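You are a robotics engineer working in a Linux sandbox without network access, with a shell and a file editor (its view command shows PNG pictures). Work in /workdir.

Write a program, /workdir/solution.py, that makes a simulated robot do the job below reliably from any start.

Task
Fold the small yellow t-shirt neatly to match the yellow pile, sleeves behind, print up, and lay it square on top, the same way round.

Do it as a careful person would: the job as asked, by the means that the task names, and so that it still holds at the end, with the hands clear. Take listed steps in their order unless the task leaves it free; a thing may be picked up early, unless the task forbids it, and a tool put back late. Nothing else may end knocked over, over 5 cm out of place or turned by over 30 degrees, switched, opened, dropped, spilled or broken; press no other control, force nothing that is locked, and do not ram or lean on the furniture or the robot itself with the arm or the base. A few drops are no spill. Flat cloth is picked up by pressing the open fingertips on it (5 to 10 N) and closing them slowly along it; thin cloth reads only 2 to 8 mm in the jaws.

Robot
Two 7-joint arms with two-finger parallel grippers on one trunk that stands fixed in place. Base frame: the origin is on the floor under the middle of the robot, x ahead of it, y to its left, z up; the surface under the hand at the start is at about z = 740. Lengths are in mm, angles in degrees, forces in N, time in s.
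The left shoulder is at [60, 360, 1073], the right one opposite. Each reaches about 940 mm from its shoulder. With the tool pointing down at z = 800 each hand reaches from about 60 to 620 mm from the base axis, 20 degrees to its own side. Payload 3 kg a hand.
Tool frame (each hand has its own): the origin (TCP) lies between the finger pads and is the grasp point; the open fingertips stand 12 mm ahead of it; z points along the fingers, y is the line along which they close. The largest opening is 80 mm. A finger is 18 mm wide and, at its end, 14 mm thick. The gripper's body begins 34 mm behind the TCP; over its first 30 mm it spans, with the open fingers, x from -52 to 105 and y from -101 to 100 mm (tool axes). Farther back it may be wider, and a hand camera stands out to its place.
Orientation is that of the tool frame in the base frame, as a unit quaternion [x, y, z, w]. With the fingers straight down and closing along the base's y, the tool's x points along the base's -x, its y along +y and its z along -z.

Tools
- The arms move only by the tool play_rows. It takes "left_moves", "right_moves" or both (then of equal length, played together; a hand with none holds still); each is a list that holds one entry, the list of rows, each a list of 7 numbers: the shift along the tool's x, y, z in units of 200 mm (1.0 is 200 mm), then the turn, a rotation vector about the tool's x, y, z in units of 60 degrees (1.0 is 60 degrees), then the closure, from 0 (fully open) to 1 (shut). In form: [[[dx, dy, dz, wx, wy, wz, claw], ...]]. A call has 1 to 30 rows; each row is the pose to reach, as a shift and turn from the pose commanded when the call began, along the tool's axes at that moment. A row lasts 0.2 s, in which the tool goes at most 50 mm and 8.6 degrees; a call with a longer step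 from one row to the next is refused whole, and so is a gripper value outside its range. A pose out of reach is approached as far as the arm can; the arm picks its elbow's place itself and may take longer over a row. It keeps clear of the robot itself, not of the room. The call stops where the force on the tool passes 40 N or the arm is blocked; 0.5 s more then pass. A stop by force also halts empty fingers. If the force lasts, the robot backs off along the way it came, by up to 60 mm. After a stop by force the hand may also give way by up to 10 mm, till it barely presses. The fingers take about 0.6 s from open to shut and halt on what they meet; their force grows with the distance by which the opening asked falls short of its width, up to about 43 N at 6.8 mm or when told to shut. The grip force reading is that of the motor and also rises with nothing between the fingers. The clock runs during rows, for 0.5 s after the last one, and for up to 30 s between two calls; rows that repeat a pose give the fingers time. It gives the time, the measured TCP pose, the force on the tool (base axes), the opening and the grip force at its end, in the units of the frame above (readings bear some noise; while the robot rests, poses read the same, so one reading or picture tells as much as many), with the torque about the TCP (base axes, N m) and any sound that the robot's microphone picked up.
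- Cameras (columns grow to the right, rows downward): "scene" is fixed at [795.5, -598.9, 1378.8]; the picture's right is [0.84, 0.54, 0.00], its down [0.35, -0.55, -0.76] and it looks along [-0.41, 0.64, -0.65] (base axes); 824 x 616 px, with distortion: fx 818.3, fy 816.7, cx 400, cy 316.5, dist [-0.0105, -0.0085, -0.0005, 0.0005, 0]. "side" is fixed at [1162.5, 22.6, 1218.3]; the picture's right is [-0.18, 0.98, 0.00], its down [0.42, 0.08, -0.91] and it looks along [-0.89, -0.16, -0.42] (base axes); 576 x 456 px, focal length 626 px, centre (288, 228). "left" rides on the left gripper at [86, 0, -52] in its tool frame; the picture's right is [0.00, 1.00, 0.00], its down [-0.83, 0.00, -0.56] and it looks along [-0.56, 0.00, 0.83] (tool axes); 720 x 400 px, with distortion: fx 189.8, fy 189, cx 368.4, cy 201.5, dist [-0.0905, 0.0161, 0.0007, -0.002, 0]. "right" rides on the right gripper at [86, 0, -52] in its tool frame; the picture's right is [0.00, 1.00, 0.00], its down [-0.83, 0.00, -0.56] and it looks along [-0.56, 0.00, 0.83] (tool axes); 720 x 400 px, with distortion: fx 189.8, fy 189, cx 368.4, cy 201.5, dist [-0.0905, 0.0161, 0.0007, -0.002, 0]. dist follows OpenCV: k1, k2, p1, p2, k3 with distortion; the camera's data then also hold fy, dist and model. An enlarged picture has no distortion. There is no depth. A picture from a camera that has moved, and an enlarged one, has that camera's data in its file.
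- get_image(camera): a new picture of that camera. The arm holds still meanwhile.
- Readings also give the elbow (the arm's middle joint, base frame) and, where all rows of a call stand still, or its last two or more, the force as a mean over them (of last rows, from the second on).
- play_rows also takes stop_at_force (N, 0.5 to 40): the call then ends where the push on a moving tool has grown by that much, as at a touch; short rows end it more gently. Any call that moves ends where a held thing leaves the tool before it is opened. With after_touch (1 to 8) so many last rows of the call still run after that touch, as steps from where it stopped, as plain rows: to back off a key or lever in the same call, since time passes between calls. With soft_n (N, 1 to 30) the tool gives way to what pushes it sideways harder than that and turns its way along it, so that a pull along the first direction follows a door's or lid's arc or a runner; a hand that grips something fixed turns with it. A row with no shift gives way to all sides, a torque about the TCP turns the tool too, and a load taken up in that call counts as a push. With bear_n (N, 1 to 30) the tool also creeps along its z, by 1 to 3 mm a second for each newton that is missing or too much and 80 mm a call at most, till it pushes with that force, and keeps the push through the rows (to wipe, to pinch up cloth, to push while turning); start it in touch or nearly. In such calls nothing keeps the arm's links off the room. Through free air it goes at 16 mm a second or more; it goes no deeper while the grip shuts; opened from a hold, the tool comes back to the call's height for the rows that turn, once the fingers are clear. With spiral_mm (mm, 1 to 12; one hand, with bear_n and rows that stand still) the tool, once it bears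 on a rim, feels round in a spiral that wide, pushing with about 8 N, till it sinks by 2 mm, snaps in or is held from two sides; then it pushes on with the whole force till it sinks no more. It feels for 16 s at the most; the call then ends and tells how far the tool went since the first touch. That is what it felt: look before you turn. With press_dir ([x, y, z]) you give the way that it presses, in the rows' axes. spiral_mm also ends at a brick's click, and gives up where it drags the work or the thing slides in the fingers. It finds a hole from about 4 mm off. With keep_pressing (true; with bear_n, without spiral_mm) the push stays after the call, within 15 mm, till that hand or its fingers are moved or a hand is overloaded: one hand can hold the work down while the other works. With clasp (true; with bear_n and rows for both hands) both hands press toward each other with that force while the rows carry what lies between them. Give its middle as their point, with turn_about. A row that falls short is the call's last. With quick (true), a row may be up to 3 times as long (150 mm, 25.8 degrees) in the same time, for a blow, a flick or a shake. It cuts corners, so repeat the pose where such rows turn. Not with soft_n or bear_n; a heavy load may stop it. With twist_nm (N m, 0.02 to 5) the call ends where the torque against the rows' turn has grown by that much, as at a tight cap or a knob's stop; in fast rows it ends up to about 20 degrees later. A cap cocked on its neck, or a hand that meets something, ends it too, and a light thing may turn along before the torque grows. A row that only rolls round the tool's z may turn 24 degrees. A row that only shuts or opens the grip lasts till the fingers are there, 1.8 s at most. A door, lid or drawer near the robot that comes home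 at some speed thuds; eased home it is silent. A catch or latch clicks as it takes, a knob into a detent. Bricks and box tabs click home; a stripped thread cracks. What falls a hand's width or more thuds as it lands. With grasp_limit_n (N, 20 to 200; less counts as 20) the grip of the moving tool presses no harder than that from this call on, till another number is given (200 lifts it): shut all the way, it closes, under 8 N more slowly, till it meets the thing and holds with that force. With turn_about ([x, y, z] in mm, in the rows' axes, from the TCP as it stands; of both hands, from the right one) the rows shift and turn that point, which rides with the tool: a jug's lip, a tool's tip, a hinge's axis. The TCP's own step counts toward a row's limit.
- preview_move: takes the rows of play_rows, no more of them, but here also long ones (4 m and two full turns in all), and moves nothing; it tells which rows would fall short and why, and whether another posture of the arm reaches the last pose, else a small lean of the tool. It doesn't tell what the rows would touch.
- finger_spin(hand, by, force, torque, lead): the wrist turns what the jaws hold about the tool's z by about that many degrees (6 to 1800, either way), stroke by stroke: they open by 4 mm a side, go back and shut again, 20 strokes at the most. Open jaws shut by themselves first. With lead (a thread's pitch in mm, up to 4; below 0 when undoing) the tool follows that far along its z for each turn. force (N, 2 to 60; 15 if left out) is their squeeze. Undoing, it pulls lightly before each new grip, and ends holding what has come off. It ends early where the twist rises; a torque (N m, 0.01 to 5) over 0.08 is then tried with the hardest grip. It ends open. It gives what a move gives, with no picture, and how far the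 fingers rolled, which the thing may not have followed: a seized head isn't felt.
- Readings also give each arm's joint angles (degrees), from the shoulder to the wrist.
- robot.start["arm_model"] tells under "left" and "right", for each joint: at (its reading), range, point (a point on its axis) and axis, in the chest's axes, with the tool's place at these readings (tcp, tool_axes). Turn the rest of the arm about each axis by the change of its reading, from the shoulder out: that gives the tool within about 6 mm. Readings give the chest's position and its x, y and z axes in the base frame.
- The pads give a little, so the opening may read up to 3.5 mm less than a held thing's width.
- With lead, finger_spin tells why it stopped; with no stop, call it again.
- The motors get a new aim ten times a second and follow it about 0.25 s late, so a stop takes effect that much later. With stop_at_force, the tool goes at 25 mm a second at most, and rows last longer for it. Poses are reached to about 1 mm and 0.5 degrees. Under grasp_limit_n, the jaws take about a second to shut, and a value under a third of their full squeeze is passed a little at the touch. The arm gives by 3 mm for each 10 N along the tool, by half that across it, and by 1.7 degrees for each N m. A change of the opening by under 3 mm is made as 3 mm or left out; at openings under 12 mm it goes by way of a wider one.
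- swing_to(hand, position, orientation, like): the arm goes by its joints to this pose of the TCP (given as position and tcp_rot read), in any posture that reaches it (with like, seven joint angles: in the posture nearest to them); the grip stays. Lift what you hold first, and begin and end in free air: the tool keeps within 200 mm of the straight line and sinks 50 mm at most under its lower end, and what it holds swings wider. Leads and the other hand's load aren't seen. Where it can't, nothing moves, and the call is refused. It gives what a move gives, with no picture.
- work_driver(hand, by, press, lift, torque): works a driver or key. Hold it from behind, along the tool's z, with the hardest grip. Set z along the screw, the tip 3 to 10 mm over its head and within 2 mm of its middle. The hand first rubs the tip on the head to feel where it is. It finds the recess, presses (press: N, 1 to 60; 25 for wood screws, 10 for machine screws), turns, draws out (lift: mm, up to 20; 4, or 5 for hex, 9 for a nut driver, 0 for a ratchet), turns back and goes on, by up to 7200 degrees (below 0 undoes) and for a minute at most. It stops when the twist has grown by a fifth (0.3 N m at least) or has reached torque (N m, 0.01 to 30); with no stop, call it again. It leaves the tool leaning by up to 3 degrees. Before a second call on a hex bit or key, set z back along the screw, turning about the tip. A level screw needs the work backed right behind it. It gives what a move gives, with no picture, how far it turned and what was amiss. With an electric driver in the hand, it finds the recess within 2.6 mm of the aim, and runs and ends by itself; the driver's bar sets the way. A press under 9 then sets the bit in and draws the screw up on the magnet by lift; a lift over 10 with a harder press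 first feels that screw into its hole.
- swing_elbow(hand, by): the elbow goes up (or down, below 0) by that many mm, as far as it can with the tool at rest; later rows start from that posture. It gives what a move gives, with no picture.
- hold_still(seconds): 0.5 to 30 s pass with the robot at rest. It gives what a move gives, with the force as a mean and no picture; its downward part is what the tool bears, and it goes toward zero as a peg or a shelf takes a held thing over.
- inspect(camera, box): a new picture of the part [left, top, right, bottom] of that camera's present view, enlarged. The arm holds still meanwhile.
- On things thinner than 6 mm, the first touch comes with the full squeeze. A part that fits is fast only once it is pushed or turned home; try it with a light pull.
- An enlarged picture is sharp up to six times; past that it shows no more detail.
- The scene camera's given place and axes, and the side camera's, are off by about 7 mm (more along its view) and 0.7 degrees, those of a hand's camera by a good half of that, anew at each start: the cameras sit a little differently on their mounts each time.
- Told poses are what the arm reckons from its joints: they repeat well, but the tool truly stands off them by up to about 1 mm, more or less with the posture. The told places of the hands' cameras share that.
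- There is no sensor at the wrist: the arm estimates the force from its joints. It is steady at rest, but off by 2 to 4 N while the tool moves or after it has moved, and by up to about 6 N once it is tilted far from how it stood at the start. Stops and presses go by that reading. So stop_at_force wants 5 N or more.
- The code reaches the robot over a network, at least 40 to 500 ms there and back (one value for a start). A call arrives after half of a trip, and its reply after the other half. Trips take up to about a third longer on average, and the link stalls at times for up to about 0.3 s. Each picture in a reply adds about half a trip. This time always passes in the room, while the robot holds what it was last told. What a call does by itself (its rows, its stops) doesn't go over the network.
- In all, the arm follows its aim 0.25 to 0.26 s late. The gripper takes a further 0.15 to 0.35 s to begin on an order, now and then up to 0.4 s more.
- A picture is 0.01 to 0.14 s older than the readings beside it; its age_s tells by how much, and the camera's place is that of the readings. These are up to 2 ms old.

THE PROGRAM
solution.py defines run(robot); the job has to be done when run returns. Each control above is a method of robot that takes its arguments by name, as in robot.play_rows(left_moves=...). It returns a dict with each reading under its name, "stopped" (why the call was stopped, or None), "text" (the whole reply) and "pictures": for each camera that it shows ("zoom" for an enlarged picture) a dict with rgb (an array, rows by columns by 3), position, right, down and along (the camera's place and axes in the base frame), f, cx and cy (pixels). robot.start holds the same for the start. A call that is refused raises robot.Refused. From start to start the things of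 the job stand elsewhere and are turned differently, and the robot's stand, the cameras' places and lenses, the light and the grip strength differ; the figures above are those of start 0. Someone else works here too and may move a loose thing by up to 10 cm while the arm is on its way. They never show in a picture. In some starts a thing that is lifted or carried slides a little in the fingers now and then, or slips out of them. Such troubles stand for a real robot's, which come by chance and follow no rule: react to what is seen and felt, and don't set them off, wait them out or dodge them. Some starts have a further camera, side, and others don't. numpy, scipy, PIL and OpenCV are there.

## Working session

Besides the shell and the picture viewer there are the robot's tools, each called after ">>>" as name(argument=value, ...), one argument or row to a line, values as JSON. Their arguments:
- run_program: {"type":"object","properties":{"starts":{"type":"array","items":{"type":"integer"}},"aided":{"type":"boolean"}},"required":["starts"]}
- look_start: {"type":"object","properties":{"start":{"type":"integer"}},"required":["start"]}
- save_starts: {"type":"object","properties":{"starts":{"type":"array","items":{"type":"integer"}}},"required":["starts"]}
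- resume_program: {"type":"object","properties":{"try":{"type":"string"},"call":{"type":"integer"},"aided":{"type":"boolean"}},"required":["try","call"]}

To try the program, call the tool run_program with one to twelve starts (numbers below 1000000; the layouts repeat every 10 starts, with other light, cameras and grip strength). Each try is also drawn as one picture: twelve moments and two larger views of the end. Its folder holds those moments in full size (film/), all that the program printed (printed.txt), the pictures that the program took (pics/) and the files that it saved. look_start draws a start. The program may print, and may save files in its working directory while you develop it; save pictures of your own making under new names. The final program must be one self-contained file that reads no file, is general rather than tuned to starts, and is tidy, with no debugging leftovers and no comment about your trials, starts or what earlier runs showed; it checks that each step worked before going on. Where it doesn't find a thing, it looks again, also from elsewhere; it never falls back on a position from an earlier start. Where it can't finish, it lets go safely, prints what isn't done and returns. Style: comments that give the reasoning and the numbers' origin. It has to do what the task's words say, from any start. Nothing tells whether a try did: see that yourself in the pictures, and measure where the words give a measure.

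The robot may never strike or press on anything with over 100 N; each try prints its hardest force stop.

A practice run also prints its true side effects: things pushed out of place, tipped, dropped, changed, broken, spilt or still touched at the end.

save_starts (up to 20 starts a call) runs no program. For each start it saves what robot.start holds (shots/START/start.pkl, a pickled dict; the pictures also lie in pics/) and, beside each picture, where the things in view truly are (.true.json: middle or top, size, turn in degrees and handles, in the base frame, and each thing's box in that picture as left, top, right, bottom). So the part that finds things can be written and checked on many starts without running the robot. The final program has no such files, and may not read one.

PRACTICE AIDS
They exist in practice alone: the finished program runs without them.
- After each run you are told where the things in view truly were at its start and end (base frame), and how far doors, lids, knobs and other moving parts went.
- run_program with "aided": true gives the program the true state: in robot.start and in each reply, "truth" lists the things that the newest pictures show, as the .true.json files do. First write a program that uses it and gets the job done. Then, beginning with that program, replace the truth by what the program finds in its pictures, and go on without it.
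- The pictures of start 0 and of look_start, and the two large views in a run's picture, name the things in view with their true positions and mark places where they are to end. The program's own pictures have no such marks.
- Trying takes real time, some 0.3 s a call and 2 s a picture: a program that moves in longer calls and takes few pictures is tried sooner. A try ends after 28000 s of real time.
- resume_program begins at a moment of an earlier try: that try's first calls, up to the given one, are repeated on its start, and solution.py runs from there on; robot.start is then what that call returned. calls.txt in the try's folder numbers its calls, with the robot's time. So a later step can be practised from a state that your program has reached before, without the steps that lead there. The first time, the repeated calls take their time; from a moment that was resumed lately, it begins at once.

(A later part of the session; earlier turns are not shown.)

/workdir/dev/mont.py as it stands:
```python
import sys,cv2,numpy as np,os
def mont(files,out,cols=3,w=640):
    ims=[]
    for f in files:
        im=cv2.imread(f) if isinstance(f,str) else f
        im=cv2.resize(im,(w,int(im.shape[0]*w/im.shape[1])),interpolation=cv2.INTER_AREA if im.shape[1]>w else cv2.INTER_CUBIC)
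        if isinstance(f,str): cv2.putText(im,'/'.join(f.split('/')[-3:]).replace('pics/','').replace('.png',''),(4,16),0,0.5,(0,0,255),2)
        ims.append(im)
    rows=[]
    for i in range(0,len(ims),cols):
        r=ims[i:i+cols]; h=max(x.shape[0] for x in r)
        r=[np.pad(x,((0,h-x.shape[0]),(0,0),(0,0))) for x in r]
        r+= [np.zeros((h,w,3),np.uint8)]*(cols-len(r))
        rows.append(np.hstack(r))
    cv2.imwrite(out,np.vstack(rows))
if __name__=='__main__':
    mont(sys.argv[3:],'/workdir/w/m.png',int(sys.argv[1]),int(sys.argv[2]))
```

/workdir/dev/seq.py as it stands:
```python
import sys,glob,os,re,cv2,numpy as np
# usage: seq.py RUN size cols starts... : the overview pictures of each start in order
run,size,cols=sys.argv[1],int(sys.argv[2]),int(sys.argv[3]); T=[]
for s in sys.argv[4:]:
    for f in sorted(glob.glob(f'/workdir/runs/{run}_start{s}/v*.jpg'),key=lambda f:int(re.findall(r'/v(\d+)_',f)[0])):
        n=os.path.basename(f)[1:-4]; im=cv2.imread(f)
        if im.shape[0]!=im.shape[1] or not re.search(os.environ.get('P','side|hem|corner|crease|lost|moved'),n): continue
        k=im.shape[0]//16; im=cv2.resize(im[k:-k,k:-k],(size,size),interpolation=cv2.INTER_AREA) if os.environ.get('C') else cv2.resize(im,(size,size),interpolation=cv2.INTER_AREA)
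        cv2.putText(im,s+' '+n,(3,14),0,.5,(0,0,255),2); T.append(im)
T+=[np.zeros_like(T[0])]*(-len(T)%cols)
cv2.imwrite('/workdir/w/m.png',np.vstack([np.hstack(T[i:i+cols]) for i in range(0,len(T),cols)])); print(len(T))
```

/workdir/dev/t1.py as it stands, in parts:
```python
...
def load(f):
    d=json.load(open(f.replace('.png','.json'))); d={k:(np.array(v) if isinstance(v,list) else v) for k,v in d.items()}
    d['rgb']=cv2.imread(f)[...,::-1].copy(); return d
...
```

View /workdir/w/m.png

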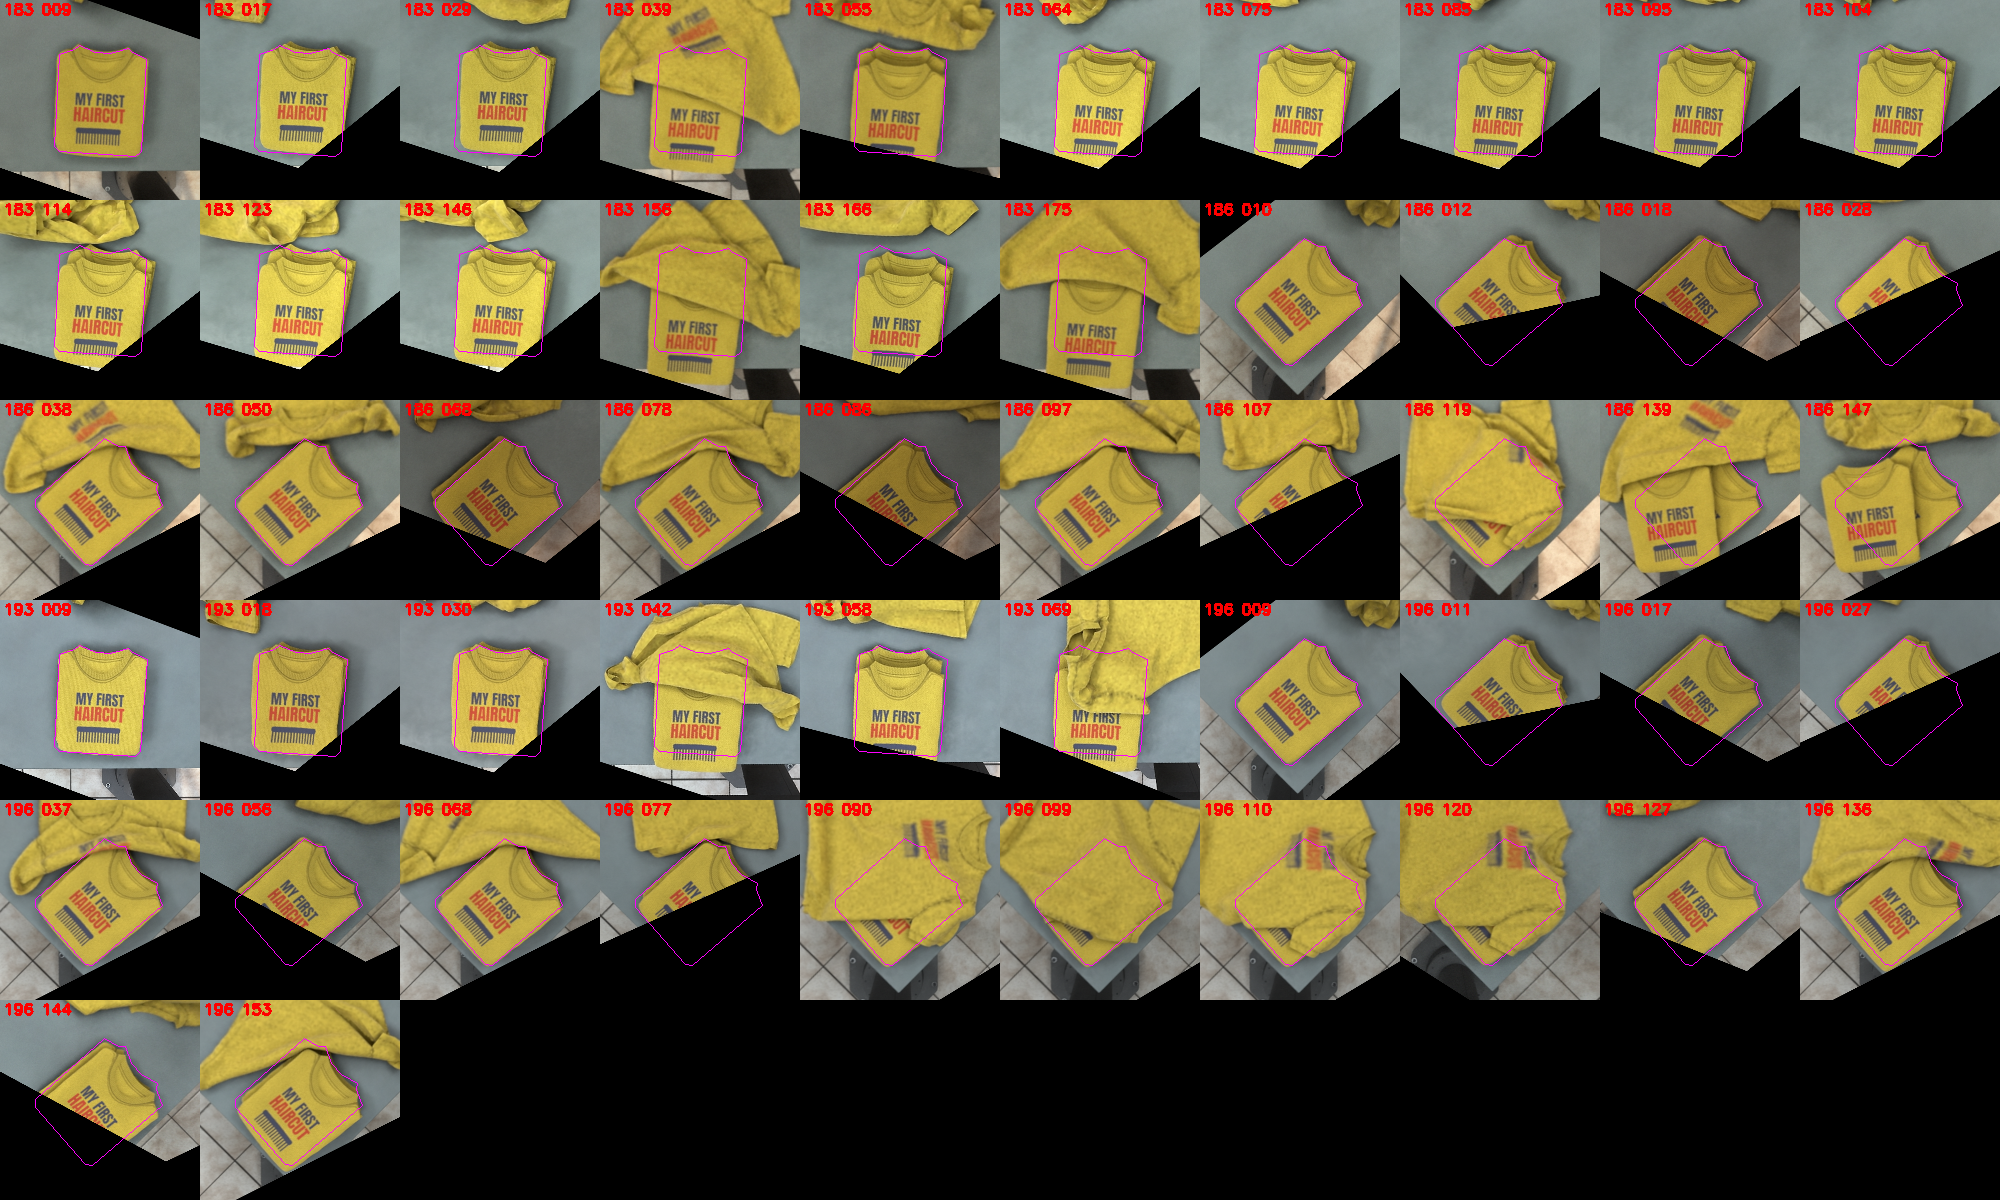

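```bash
cd /workdir; for s in 190 196 197 199 191; do echo "=== $s"; grep -n -B7 -A2 "^MISHAP" runs/018_start$s/log.txt | grep -v -E "truth|plans|CREASE|  hem| end " | cut -c1-260 | head -34; done
```

```text
=== 190
105-   MISS right 5.05 [359.2+19.j   33.8 +0.j   83.9 +0.j    0.6 +1.2j   0.  +0.j ]
107-  t=229.1 (30 rows) L [460. 288. 796.] y-112 w3.4 F[0, -3, 2] j3 19 e6 R [382.  70. 796.] y68 w6.3 F[2, 4, 0] j3 -17 e46
108-  t=233.0 (10 rows) L [384. 316. 817.] y-112 w43.5 F[1, 0, 0] j3 57 e21 R [304.  97. 852.] y68 w44.3 F[1, 0, 0] j3 -15 e27
109-   MISS left 73.11 [ 383.5+315.3j  150.   +0.j  -111.9  +0.j     0.   +0.j    44.   +0.j ]
110-   MISS right 37.8 [304.1+97.3j 150.  +0.j   68.  +0.j    0.  +0.j   44.  +0.j ]
112:MISHAP the left arm fell short
113-  t=237.1 (11 rows) R [ 538.  -98. 1185.] y29 w80.0 F[0, 1, -1] j3 -29 e19 L [384. 316. 890.] y-112 w43.5 F[0, 0, 1] j3 54 e-112
114-  t=241.4 swing left [547.4, 371.7, 1185.1] [-7.0, -1.9, 5.5, 101.5, 0.1, 97.5, -0.2] None
--
179-  t=385.7 swing right [545.9, 53.2, 889.3] [34.5, 27.9, 3.3, 108.7, 20.9, 43.3, -97.9] None
180-  t=387.3 (1 rows) R [546.  53. 890.] y120 w49.6 F[0, 0, 0] j3 3 e-18 L [ 319.  730. 1070.] y55 w80.0 F[0, 2, -1] j3 -36 e69
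181-  t=390.3 swing left [481.2, 165.0, 890.4] [35.3, 2.6, -8.4, 150.7, 33.7, 16.0, -64.8] None
182-  t=392.9 (9 rows) R [547.  52. 821.] y120 w49.6 F[1, 0, -2] j3 5 e-24 L [482. 167. 822.] y-60 w50.0 F[1, 0, 0] j3 25 e27
183-   MISS right 64.4 [545.8+52.9j  17.  +0.j  120.  +0.j   -8. +13.9j  50.  +0.j ]
184-   MISS left 64.53 [481.+165.2j  17.  +0.j  -60.  +0.j    8. -13.9j  50.  +0.j ]
185-   TEXT ["left joints allow a turn about the tool's z of: [220.0, 0.0]", "right joints allow a turn about the tool's z of: [80.0, -150.0]", 'stops so far: 1', 'stopped in row 5 (left hand): the arm was blocked (arm near the other arm); the commanded pose i
186:MISHAP stopped in row 5 (left hand): the arm was blocked (arm near the other arm); the commanded pose is now the measured one
187-  t=398.3 (18 rows) R [ 546. -371. 1188.] y-1 w77.7 F[1, 1, 0] j3 -17 e-3 L [ 537.   97. 1187.] y-29 w77.9 F[0, 0, -3] j3 23 e14
188-  t=402.2 (4 rows) L [ 674.  156. 1212.] y-18 w77.9 F[-1, 1, 0] j3 18 e16 R [ 703. -369. 1208.] y-1 w77.7 F[1, 1, -1] j3 -21 e21
=== 196
47-  t=89.4 (2 rows) L [789.  57. 756.] y76 w3.9 F[0, -2, 4] j3 -13 e-8 R [ 795. -217.  755.] y91 w4.5 F[0, -1, 5] j3 28 e-75
48-  t=90.3 (1 rows) L [788.  57. 768.] y76 w3.6 F[0, 0, 1] j3 -13 e-9 R [ 795. -217.  768.] y91 w4.5 F[0, 0, 0] j3 28 e-76
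50-  t=95.3 (30 rows) L [ 334. -160. 1180.] y125 w3.6 F[-1, -1, 0] j3 -6 e-42 R [ 533. -331. 1186.] y140 w4.5 F[0, 0, 0] j3 33 e59
51-   MISS left 347.04 [474.4+14.4j 175.  +0.j  124.8 +0.j   -1.7 -2.j    0.  +0.j ]
52-   MISS right 354.03 [679.7-157.9j 175.   +0.j  139.8  +0.j   -4.3  -5.1j   0.   +0.j ]
53-   TEXT ['left hand out of reach, approached as far as the arm can: row 18 (row 18: the arm would meet the other arm; short by 9.0 mm and 1.0 degrees)', "left joints allow a turn about the tool's z of: [310.0, -10.0]", "right joints allow a turn about the t
54:MISHAP the left arm fell short
55-trail right 0.34 (678-380j) -98.0
56-  t=96.8 (1 rows) L [ 334. -160. 1180.] y42 w70.5 F[-1, -1, 0] j3 -6 e-2
--
145-   room 2.56 59 60
146-  t=263.4 (30 rows) L [ 696. -246. 1175.] y-178 w4.5 F[-3, 1, -1] j3 31 e33 R [ 435. -255. 1177.] y-156 w3.9 F[2, 0, 0] j3 -18 e-62
147-  t=272.5 (29 rows) L [723. 144. 889.] y-184 w44.1 F[0, -1, 1] j3 70 e172 R [457. 165. 891.] y-162 w43.8 F[0, 0, 0] j3 -3 e6
148-  t=277.2 swing left [317.6, 729.1, 1069.4] [-56.5, -16.6, 1.3, 137.0, 0.5, 59.5, -0.4] None
149-  t=280.4 swing right [601.2, -30.4, 1191.0] [29.3, 25.0, 2.8, 64.3, -0.9, 102.8, 0.3] None
150-  t=281.7 (1 rows) L [ 318.  729. 1069.] y55 w44.1 F[0, -1, 0] j3 1 e-2 R [ 600.  -30. 1191.] y31 w79.8 F[1, 0, 0] j3 3 e-2
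152:MISHAP the pile has been moved
153-  t=286.3 (19 rows) R [ 545. -371. 1187.] y-1 w79.8 F[1, 1, 0] j3 -12 e-2 L [ 538.   97. 1187.] y-29 w80.1 F[0, 0, 0] j3 45 e34
154-  t=288.7 swing left [675.0, 158.1, 1210.6] [18.9, 15.8, -1.0, 77.5, 0.6, 85.1, -0.1] None
=== 197
21-  t=47.7 (12 rows) R [ 319. -728. 1070.] y-55 w69.6 F[1, 0, 0] j3 0 e0 L [ 403.  -43. 1300.] y-15 w3.1 F[1, -1, -1] j3 5 e-1
22-   room 23.01 34 35
23-  t=55.0 (30 rows) L [643.  99. 882.] y-72 w3.1 F[1, -1, 1] j3 -12 e-27 R [ 380.  -36. 1137.] y39 w78.8 F[0, 0, 1] j3 48 e56
24-  t=56.9 (4 rows) L [756. 135. 830.] y-72 w3.1 F[0, -2, 0] j3 -7 e-18 R [ 438.   69. 1145.] y49 w78.8 F[0, 0, 0] j3 56 e-68
26-TAIL 1 450.14
27-  t=59.1 swing right [376.4, 63.5, 1025.7] [25.5, 9.5, 30.9, 112.4, -9.6, 75.3, -16.7] stopped (left hand): the arm was blocked; the commanded pose is now the measured one
28:MISHAP stopped (left hand): the arm was blocked; the commanded pose is now the measured one
29-trail left 0.35 (420+256j) 122.0
30-  t=63.8 swing right [319.1, -728.2, 1069.4] [-55.3, -16.4, 0.4, 136.8, 0.1, 59.9, 0.0] None
--
64-  t=129.3 (1 rows) L [581. 112. 768.] y10 w4.9 F[0, -1, 0] j3 29 e99 R [359.  69. 769.] y10 w3.5 F[0, 0, -1] j3 7 e-31
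66-  t=136.3 (30 rows) L [454. 212. 797.] y67 w4.5 F[0, -3, 0] j3 -4 e11 R [366.  -3. 796.] y67 w3.1 F[1, 0, 0] j3 8 e-21
67-  t=138.8 (10 rows) L [385. 240. 774.] y67 w43.4 F[0, -2, 0] j3 -2 e-0 R [290.  28. 772.] y67 w44.1 F[0, -1, 0] j3 4 e-9
68-   MISS left 116.81 [375.6+242.8j 150.   +0.j   67.3  +0.j    0.   +0.j   44.   +0.j ]
69-   MISS right 118.0 [288.7+27.7j 150.  +0.j   67.3 +0.j    0.  +0.j   44.  +0.j ]
71:MISHAP the left arm fell short
72-  t=144.0 (17 rows) R [ 547. -372. 1185.] y-1 w77.3 F[0, 1, 1] j3 -24 e-4 L [ 540.   96. 1184.] y-29 w77.3 F[1, 0, -2] j3 -1 e-1
73-  t=147.1 (4 rows) L [ 675.  155. 1210.] y-18 w77.3 F[0, -1, -1] j3 -5 e-6 R [ 705. -370. 1204.] y-1 w77.3 F[0, 0, 0] j3 -24 e24
=== 199
50-  t=107.0 (1 rows) L [479. 249. 769.] y-98 w4.0 F[0, 0, 0] j3 -1 e-12 R [446. -23. 767.] y82 w3.2 F[-1, -2, 0] j3 -11 e35
52-  t=114.1 (30 rows) L [546. 245. 871.] y-105 w4.0 F[-1, -1, 1] j3 -12 e-14 R [481. -16. 871.] y75 w3.2 F[-2, 0, 2] j3 -23 e40
53-  t=118.0 (14 rows) L [400. 281. 771.] y-105 w44.0 F[-1, 0, 1] j3 2 e4 R [330.  21. 770.] y75 w44.4 F[-1, 0, 1] j3 -34 e104
54-   MISS left 120.89 [ 381.3+285.3j  150.   +0.j  -104.7  +0.j     0.   +0.j    44.   +0.j ]
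55-   MISS right 120.59 [316.5+25.2j 150.  +0.j   75.3 +0.j    0.  +0.j   44.  +0.j ]
57:MISHAP the left arm fell short
58-  t=123.0 (18 rows) R [ 540.  -98. 1184.] y29 w80.0 F[-1, 0, -1] j3 -108 e-80 L [ 550.  372. 1185.] y1 w80.0 F[0, -2, 1] j3 2 e0
59-  t=128.3 swing right [675.5, -158.0, 1210.6] [20.4, 15.8, -2.6, 77.5, 0.5, 85.0, -0.3] None
=== 191
143-  page right 1 1.1088091 3.59 3.32
144-  t=318.8 (30 rows) L [363. 232. 768.] y-20 w49.7 F[0, 0, 1] j3 -38 e-35 R [667. 117. 772.] y-20 w46.4 F[0, 1, 0] j3 31 e-51
145-  t=320.5 (3 rows) L [363. 233. 756.] y-20 w46.7 F[1, 0, 6] j3 -40 e-55 R [667. 116. 755.] y-20 w46.4 F[1, 0, 2] j3 31 e-49
146-   TEXT ["left joints allow a turn about the tool's z of: [280.0, -180.0]", "right joints allow a turn about the tool's z of: [60.0, -280.0]", 'stops so far: 1, the hardest at 40 N', 'stopped in row 3 (left hand): the force on the tool passed its limit at 
147:MISHAP stopped in row 3 (left hand): the force on the tool passed its limit at 40 N (the readings are from after the stop); the commanded pose is now the measured one
148-  t=324.9 (12 rows) R [ 538.  -99. 1184.] y29 w79.9 F[1, 1, 1] j3 53 e-44 L [ 547.  372. 1185.] y1 w79.9 F[2, 0, 2] j3 18 e-3
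149-  t=327.8 swing right [674.9, -157.6, 1210.7] [18.9, 15.6, -1.0, 77.8, 0.5, 84.7, -0.3] None
```

```bash
cd /workdir; for s in 190 196 197 199 193; do echo "=== $s"; grep -h "TEXT" runs/018_start$s/log.txt | head -3 | sed 's/"left joints allow.*"right joints allow[^"]*"//' | cut -c1-520; done; sed -n '/^lay hem 16.84/,$p' runs/018_start193/log.txt | grep -v -E "truth|TEXT" | head -22 | cut -c1-220; echo; grep -h -E "CREASE|page" runs/018_start191/log.txt | tail -22 | cut -c1-120
```

```text
=== 190
   TEXT ['left hand out of reach, approached as far as the arm can: row 9 (row 9: joint 4 at its end (1 is at the shoulder); short by 34.0 mm and 3.0 degrees)', ]
   TEXT [, 'stops so far: 1', 'stopped in row 5 (left hand): the arm was blocked (arm near the other arm); the commanded pose is now the measured one']
=== 196
   TEXT ['left hand out of reach, approached as far as the arm can: row 18 (row 18: the arm would meet the other arm; short by 9.0 mm and 1.0 degrees)', ]
=== 197
   TEXT ['left hand out of reach, approached as far as the arm can: row 6 (row 6: joint 6 at its end (1 is at the shoulder); short by 9.0 mm and 0.0 degrees)', , 'stops so far: 1']
=== 199
   TEXT ['left hand out of reach, approached as far as the arm can: row 9 (row 9: joint 6 at its end (1 is at the shoulder); short by 4.0 mm and 0.0 degrees)', ]
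=== 193
   TEXT [, 'the left upper arm leant on something, up to 23 N', 'stops so far: 1', 'stopped in row 7 (right hand): the arm was blocked; the commanded pose is now the measured one']
   TEXT ['right hand out of reach, approached as far as the arm can: row 2 (row 2: the arm would meet the other arm; short by 36.0 mm and 0.0 degrees)', , 'stops so far: 1']
   TEXT ['right hand out of reach, approached as far as the arm can: row 1 (row 1: the arm would meet the other arm; short by 36.0 mm and 0.0 degrees)', "right joints allow a turn about the tool's z of: [10.0, -270.0]", 'stops so far: 1']
lay hem 16.84 right (438+424j) -156.0 -1 start v -415.0 end 0.0
   room 4.5 42 43
  t=177.7 (30 rows) L [608. 373. 846.] y-148 w4.4 F[-1, 0, 1] j3 28 e63 R [364. 264. 849.] y24 w3.3 F[0, 0, 1] j3 10 e-22
  t=179.5 (12 rows) L [570. 458. 776.] y-148 w10.1 F[0, 0, 0] j3 33 e92 R [330. 352. 794.] y24 w43.3 F[1, 2, 0] j3 8 e-26
   MISS left 125.44 [ 548.2+505.9j  150.   +0.j  -148.2  +0.j     0.   +0.j    44.   +0.j ]
   MISS right 109.22 [303.4+396.9j 150.   +0.j   24.3  +0.j    0.   +0.j   44.   +0.j ]
MISHAP stopped in row 7 (right hand): the arm was blocked; the commanded pose is now the measured one
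trail left 0.27 (744+502j) 78.0
   room -2.85 2 43
   room -2.85 2 47
   room 21.62 0 47
   room 21.62 0 14
  t=183.1 (13 rows) L [ 606.  261. 1299.] y-80 w0.0 F[-2, 0, 1] j3 76 e23
MISHAP the cloth slipped out of the left hand
  t=185.7 (30 rows) R [329. 352. 854.] y-45 w43.3 F[1, 2, 0] j3 78 e325 L [ 605.  261. 1299.] y-80 w40.0 F[-1, 0, 1] j3 76 e23
   MISS right 1015.2 [383.3-643.5j 306.5  +0.j  -44.7  +0.j    0.4  -0.8j  43.3  +0.j ]
  t=186.5 (1 rows) R [329. 352. 854.] y24 w43.3 F[1, 1, 0] j3 78 e-95
   MISS right 36.5 [329.4+351.8j 150.   +0.j   24.   +0.j    2.7  -5.7j  43.3  +0.j ]
MISHAP the right arm fell short
  t=187.3 (1 rows) R [329. 352. 853.] y24 w43.3 F[1, 1, 0] j3 78 e-95
   MISS right 36.6 [329.2+351.9j 150.   +0.j   24.   +0.j    2.7  -5.7j  43.3  +0.j ]
  t=188.0 (1 rows) R [329. 352. 854.] y24 w43.3 F[1, 1, 0] j3 78 e-95

CREASE -1 shift -0j flaws [1.5 1.7 2.  0.  0.  2.3 6.8] band 102.0 level False
CREASE 1 shift (-0+0j) flaws [2.2 1.9 2.3 0.  0.  1.8 6.5] band 102.0 level False
CREASE -1 shift -0j flaws [1.2 1.2 2.9 0.  0.  2.7 6.2] band 102.0 level False
CREASE 1 shift -0j flaws [1.4 0.9 3.2 0.  0.  0.9 5.2] band 103.0 level False
CREASE -1 shift -0j flaws [1.2 1.3 2.8 0.  0.  2.3 6.2] band 103.0 level False
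CREASE 1 shift (-4.98+10.52j) flaws [1.9 1.8 3.9 0.3 0.8 2.4 0.2] band 91.0 level True
CREASE -1 shift (63.85+43.65j) flaws [3.6 1.6 1.1 3.5 3.1 7.2 1.5] band 91.0 level True
CREASE 1 shift 0j flaws [4.4 0.2 2.8 0.  0.  3.5 7.8] band 103.0 level False
CREASE -1 shift -0j flaws [1.2 0.6 2.3 0.  0.  3.  6. ] band 103.0 level False
CREASE 1 shift -0j flaws [0.7 0.8 0.6 0.  0.  0.3 6.9] band 102.0 level False
CREASE -1 shift (-0+0j) flaws [2.5 4.4 1.3 0.  0.  1.3 6.7] band 102.0 level False
CREASE 1 shift (-8.69-3.68j) flaws [1.1 0.4 0.8 0.5 0.3 0.3 0.2] band 95.0 level True
CREASE -1 shift (-14.39+7.84j) flaws [0.9 0.3 0.5 0.8 0.6 0.1 0.3] band 95.0 level True
  page right 1 1.1088091 3.59 3.32
CREASE 1 shift 0j flaws [4.7 3.1 5.2 0.  0.  2.2 3.8] band 103.0 level False
CREASE -1 shift (-0+0j) flaws [2.3 2.  2.  0.  0.  1.9 6.4] band 103.0 level False
CREASE 1 shift (-6.78-3.93j) flaws [1.4 0.4 0.4 0.4 0.3 0.2 0.2] band 94.0 level True
CREASE -1 shift (-12.47+3.69j) flaws [1.1 0.2 0.5 0.7 0.3 0.  0.3] band 94.0 level True
CREASE 1 shift -0j flaws [0.8 2.  1.1 0.  0.  0.7 7.4] band 103.0 level False
CREASE -1 shift -0j flaws [1.3 1.9 2.2 0.  0.  2.  6.4] band 103.0 level False
CREASE 1 shift (3.76-17.1j) flaws [0.6 0.1 0.2 0.2 1.2 0.  0.4] band 95.0 level True
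CREASE -1 shift (6.84+1.05j) flaws [0.6 0.1 0.6 0.4 0.1 0.2 0.1] band 95.0 level True
```

```bash
cd /workdir; python3 -c "
import pickle,numpy as np
s=pickle.load(open('shots/0/start.pkl','rb'))
m=s['arm_model']['left']
print(m if not isinstance(m,dict) else {k:v for k,v in m.items()})
"; ls dev; sed -n '/^lay hem 0.87/,/^MISHAP/p' runs/018_start199/log.txt | cut -c1-200
```

```text
{'at': [21.58, 1.87, 6.41, 118.51, -0.26, 59.62, 28.14], 'range': [[-164.0, 164.0], [-99.0, 99.0], [-164.0, 164.0], [6.0, 174.0], [-164.0, 164.0], [-33.0, 179.0], [-209.0, 119.0]], 'point': [[60.0, 360.0, 0.0], [60.0, 360.0, 0.0], [69.6, 356.2, 315.8], [142.4, 317.5, 313.2], [471.6, 142.1, 190.2], [471.6, 142.1, 190.2], [549.3, 100.7, 83.3]], 'axis': [[0.0, 0.0, -1.0], [0.3677, 0.9299, 0.0], [-0.0303, 0.012, -0.9995], [0.4691, 0.8831, -0.0036], [-0.7611, 0.4064, 0.5055], [0.4712, 0.882, 0.0003], [-0.0003, -0.0002, 1.0]], 'slides': [False, False, False, False, False, False, False], 'tcp': [549.3, 100.7, -16.7], 'tool_axes': [[-1.0, -0.0005, -0.0003], [-0.0005, 1.0, 0.0002], [0.0003, 0.0002, -1.0]]}
armfit.py
armfit2.py
armfit3.py
base0.py
costs.py
costs2.py
e1.py
e2.py
e3.py
e4.py
e5.py
e6.py
e7.py
ed.py
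lib1.py
lib2.py
lib3.py
main.py
main_v1.py
main_v2.py
main_v3.py
main_v4.py
main_v5.py
main_v6a.py
mkset.py
mock.py
mockall.sh
mont.py
pairs.py
pick.py
pilepos.py
pinches.py
red.py
seq.py
shk.py
t1.py
t_sides.py
tcrease.py
tdec.py
theight.py
tmoved.py
tneck.py
tneck2.py
tneck3.py
tside.py
vis.py
lay hem 0.87 left (378+148j) 76.0 1 start v -415.0 end 0.0
  t=114.1 (30 rows) L [546. 245. 871.] y-105 w4.0 F[-1, -1, 1] j3 -12 e-14 R [481. -16. 871.] y75 w3.2 F[-2, 0, 2] j3 -23 e40
  t=118.0 (14 rows) L [400. 281. 771.] y-105 w44.0 F[-1, 0, 1] j3 2 e4 R [330.  21. 770.] y75 w44.4 F[-1, 0, 1] j3 -34 e104
   MISS left 120.89 [ 381.3+285.3j  150.   +0.j  -104.7  +0.j     0.   +0.j    44.   +0.j ]
   MISS right 120.59 [316.5+25.2j 150.  +0.j   75.3 +0.j    0.  +0.j   44.  +0.j ]
   TEXT ['left hand out of reach, approached as far as the arm can: row 9 (row 9: joint 6 at its end (1 is at the shoulder); short by 4.0 mm and 0.0 degrees)', "left joints allow a turn about the tool
MISHAP the left arm fell short
```

```bash
cd /workdir; R=runs/018_start; python3 dev/mont.py 4 480 ${R}191/v06_* ${R}191/v11_* ${R}191/v12_* ${R}191/v14_* ${R}192/v06_* ${R}192/v08_* ${R}192/v09_* ${R}192/v11_* ${R}192/v14_* ${R}192/v15_* ${R}194/v08_* ${R}194/v11_* ${R}194/v13_* ${R}194/v15_* ${R}195/v18_* ${R}198/v20_*
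```

```text
(no output)
```

View /workdir/w/m.png

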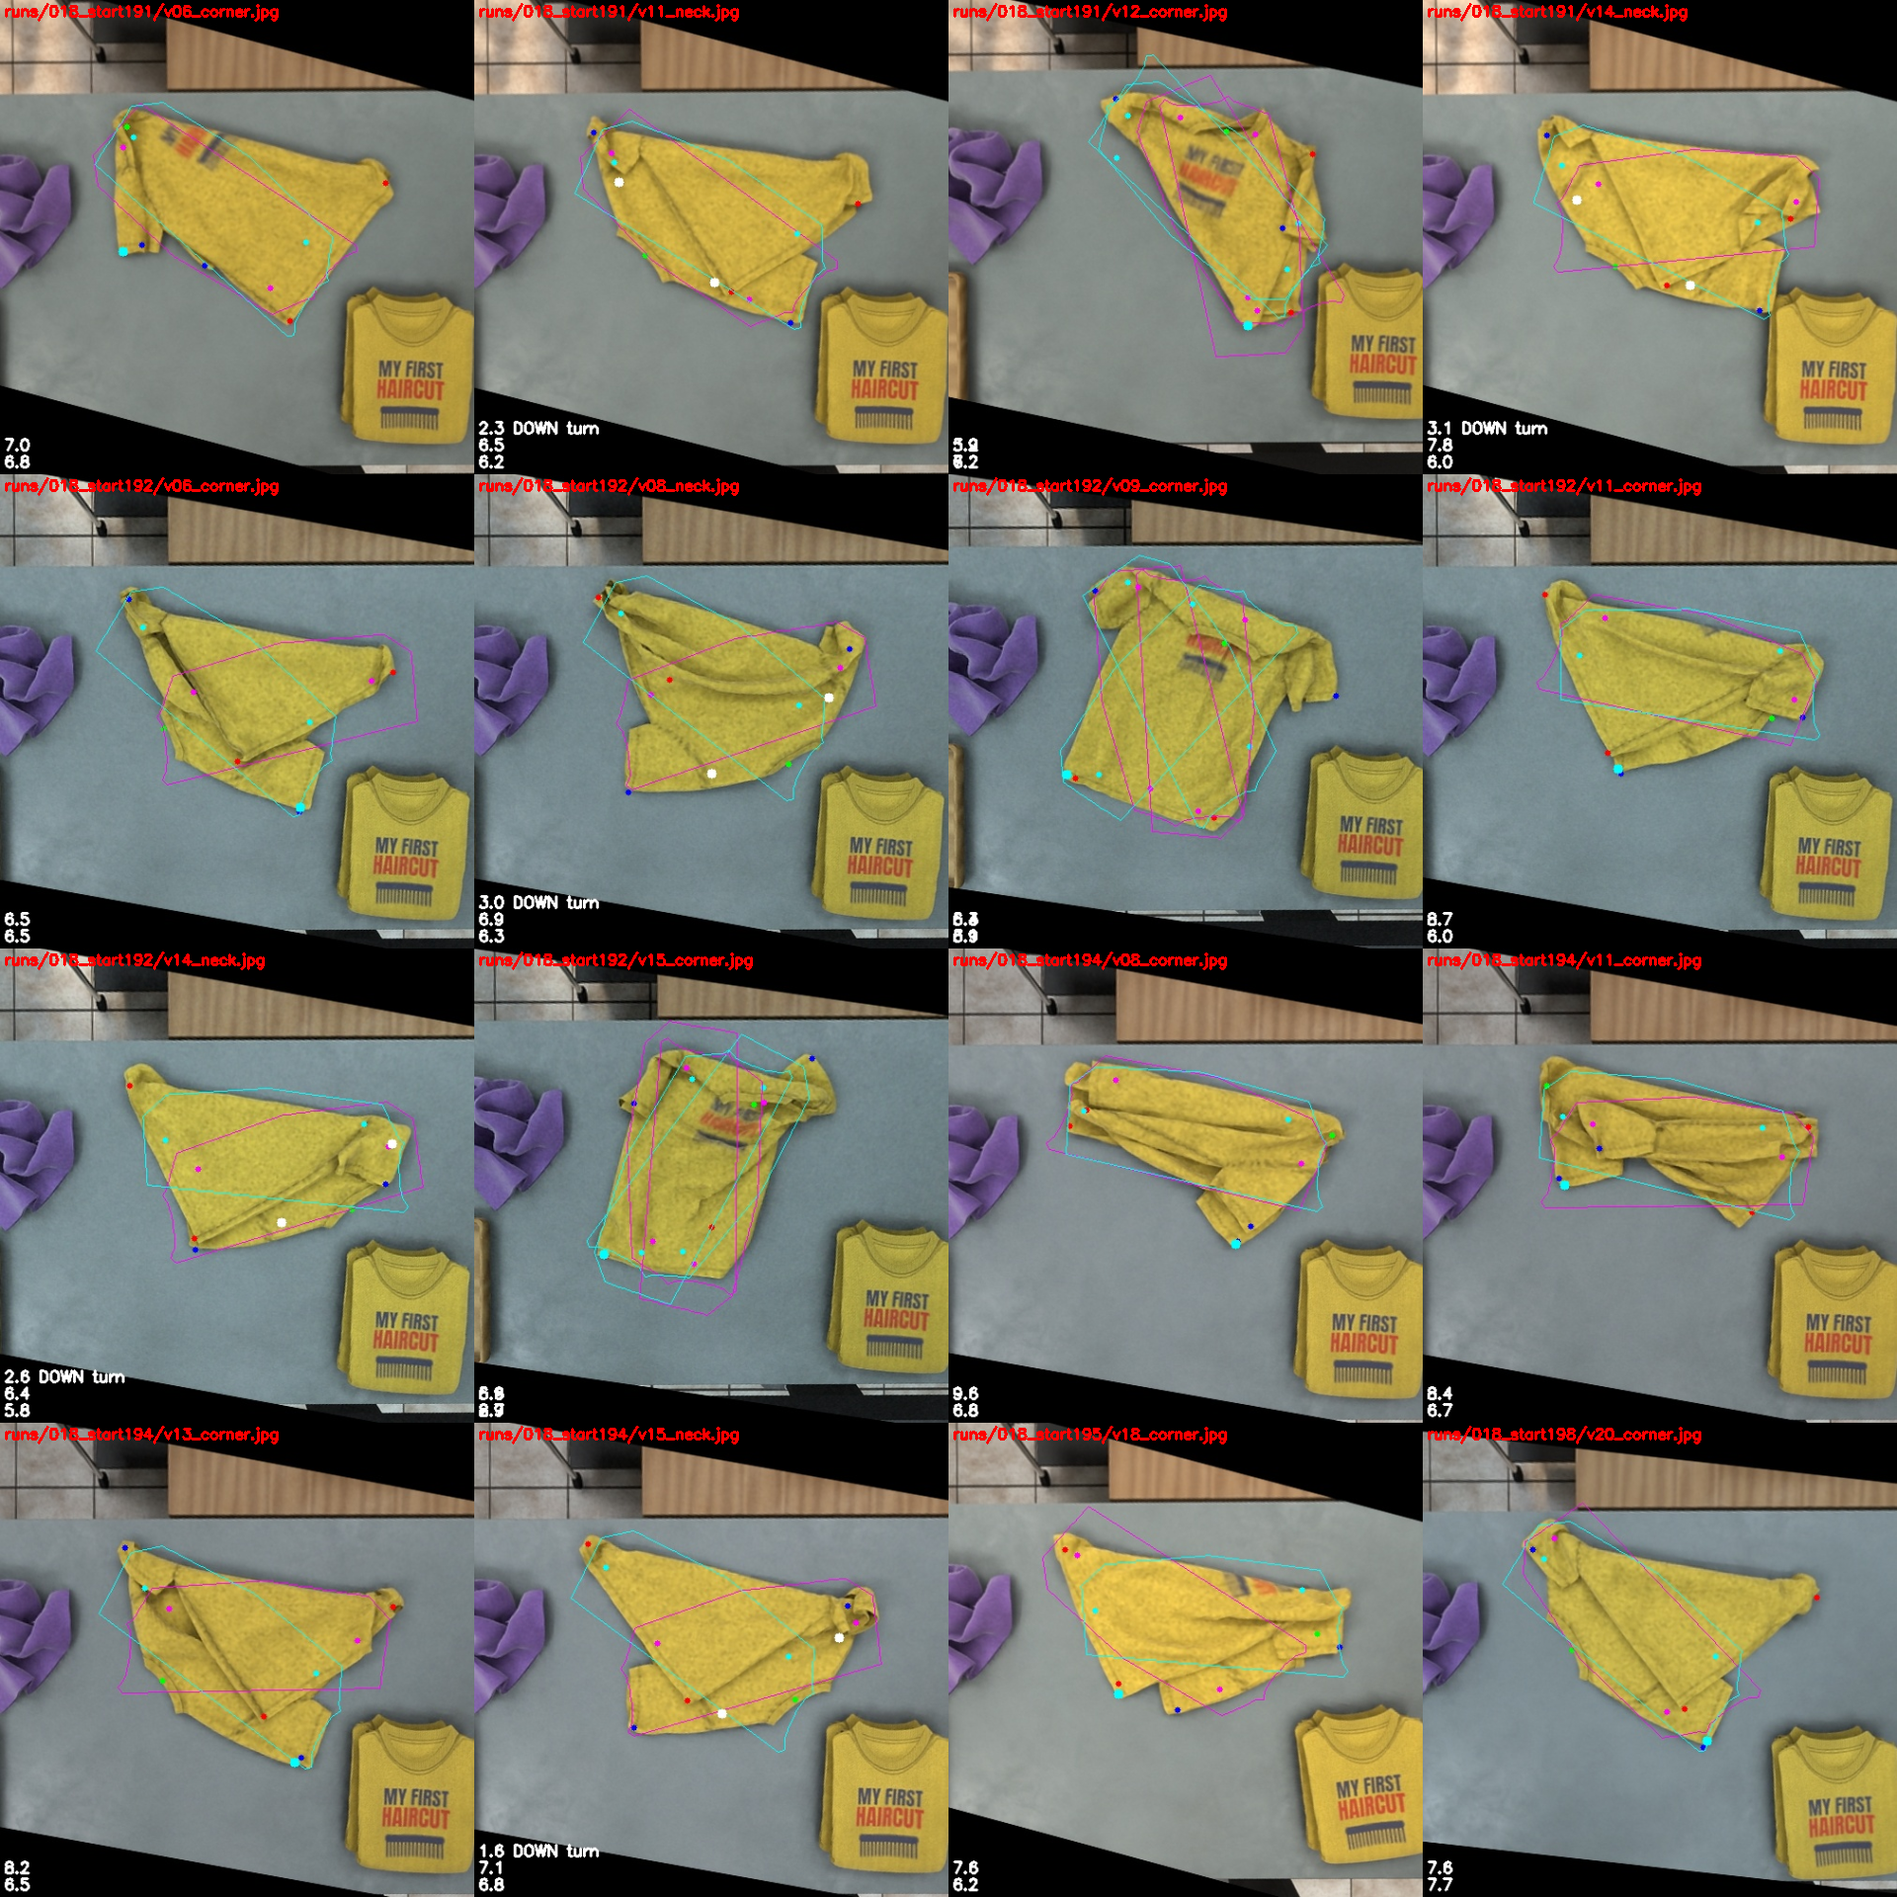

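```bash
cd /workdir; for s in 192 194 198 191 186 183; do echo "=== $s"; grep -h -E "^   hem|^  end|^corner|^lay" runs/018_start$s/log.txt | sed 's/print up/pu/' | cut -c1-110 | awk '/^lay/{print; next} {print}' | head -36; done | awk 'BEGIN{b=""} /^===/{print; next} /^lay/{b=$1" "$2" "$3" "$5" "$6" "$7"\n"; next} /^corner/{printf "%s%s\n", b, $0; b=""; next} {b=b $0 "\n"}'
```

```text
=== 192
lay ends 1.8 (714+232j) 76.0 -1
   hem [431.+153.j 675. +22.j] flaw 12.693524
corner right (430.51+164.66j)
lay neck 0.92 (708+226j) 68.0 -1
   hem [741.+443.j 447.+481.j] flaw 15.105063
   hem [363.+247.j 573. +61.j] flaw 18.963528
corner left (450.38+480.68j)
lay ends 1.79 (714+232j) 76.0 -1
   hem [786.+430.j 491.+331.j] flaw 7.6458945
   hem [491.+331.j 578. +40.j] flaw 10.34184
corner left (492.01+332.66j)
lay neck 0.92 (708+226j) 68.0 -1
corner left (441.38+462.68j)
lay ends 1.71 (714+232j) 76.0 -1
   hem [492.+340.j 584. +37.j] flaw 11.6729
   hem [792.+406.j 492.+340.j] flaw 7.8033447
corner left (492.01+337.16j)
=== 194
lay ends 1.9 (720+238j) 78.0 -1
corner left (495.45+187.07j)
lay ends 1.9 (720+238j) 78.0 -1
   hem [591.+423.j 527.+139.j] flaw 20.064058
corner left (589.95+419.57j)
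lay ends 1.91 (720+238j) 78.0 -1
   hem [420.+153.j 684.  +7.j] flaw 9.832808
corner right (424.95+175.07j)
=== 198
=== 191
lay ends 1.97 (720+190j) 78.0 -1
   hem [566.+405.j 453.+139.j] flaw 17.601858
   hem [453.+139.j 687. -23.j] flaw 7.1229663
corner left (565.95+401.57j)
lay neck 0.89 (708+190j) 68.0 -1
corner right (409.88+155.18j)
=== 186
lay neck 5.53 (492-80j) -84.0 -1
   hem [896.+102.j 557. +84.j] flaw 6.103589
   hem [608.-263.j 905.-147.j] flaw 4.1865335
corner left (811.57+94.27j)
lay ends 8.02 (534-56j) 96.0 1
   hem [783.  -8.j 487.+154.j] flaw 6.3490076
   hem [642.-283.j 783.  -8.j] flaw 10.066055
corner right (640.26-282.89j)
lay neck 5.53 (492-80j) -84.0 -1
   hem [617.-266.j 900.-156.j] flaw 3.3758996
corner left (808.57+82.27j)
=== 183
lay neck 6.33 (462+262j) -104.0 -1
   hem [894.+308.j 645.+419.j] flaw 7.5934806
corner left (793.95+50.37j)
lay ends 11.0 (426+238j) 76.0 1
corner left (623.49+282.34j)
```

```bash
cd /workdir; P='tail' python3 dev/seq.py 018 200 10 190 191 192 194 195 198 183 186 196
```

```text
60
```

View /workdir/w/m.png

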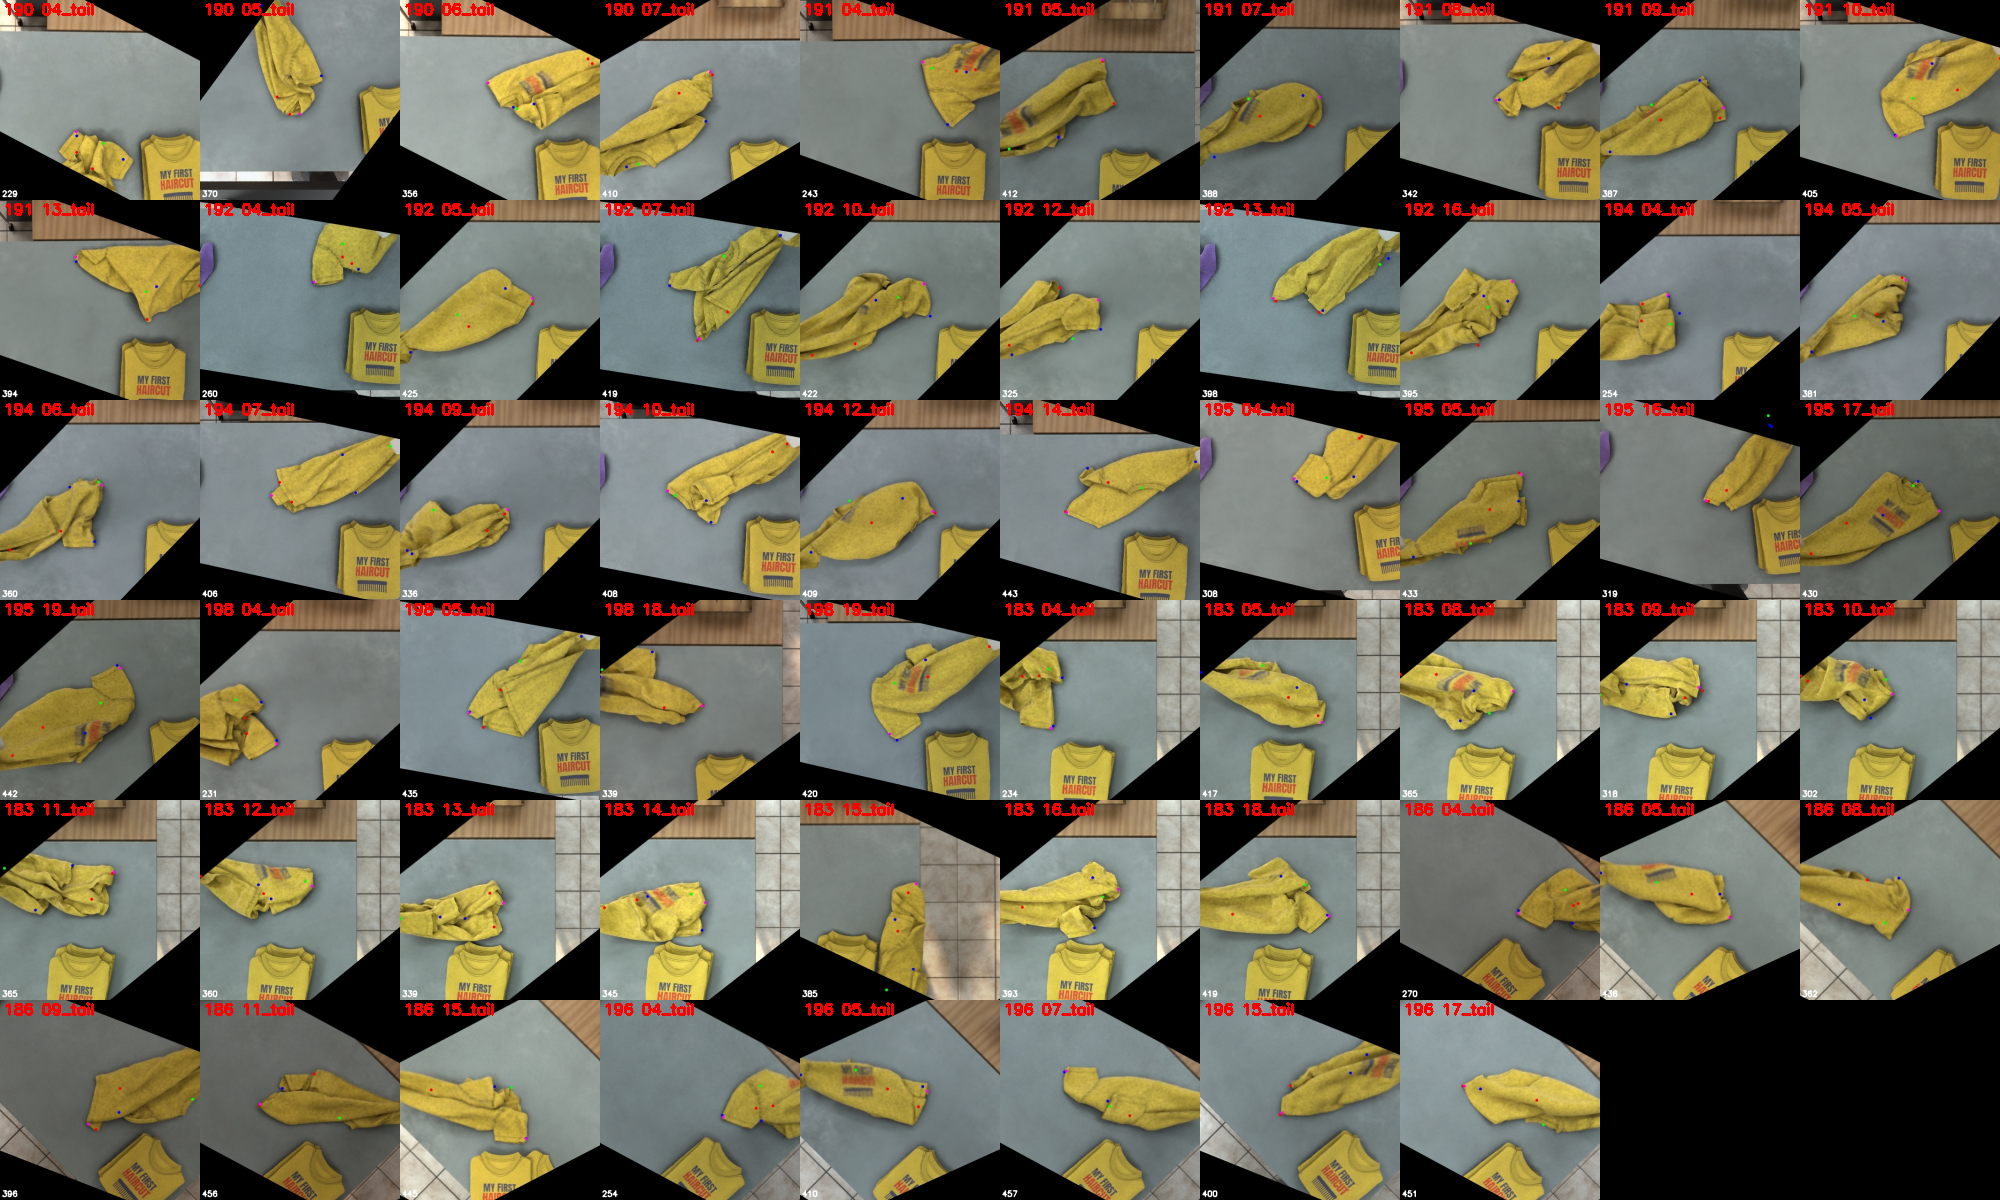

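```bash
cd /workdir; R=runs/018_start; ls ${R}198/v1* ${R}195/v1*; python3 dev/mont.py 5 400 ${R}198/v11_* ${R}198/v1[3-7]_* ${R}195/v09_* ${R}195/v1[1-5]_* ${R}197/v11_* ${R}197/v1[3-7]_* 
```

```text
runs/018_start195/v10_pile.jpg
runs/018_start195/v11_scene.jpg
runs/018_start195/v12_side.jpg
runs/018_start195/v13_end.jpg
runs/018_start195/v14_scene.jpg
runs/018_start195/v15_side.jpg
runs/018_start195/v16_tail.jpg
runs/018_start195/v17_tail.jpg
runs/018_start195/v18_corner.jpg
runs/018_start195/v19_tail.jpg
runs/018_start198/v10_crease.jpg
runs/018_start198/v11_strip.jpg
runs/018_start198/v12_pile.jpg
runs/018_start198/v13_scene.jpg
runs/018_start198/v14_side.jpg
runs/018_start198/v15_end.jpg
runs/018_start198/v16_scene.jpg
runs/018_start198/v17_side.jpg
runs/018_start198/v18_tail.jpg
runs/018_start198/v19_tail.jpg
```

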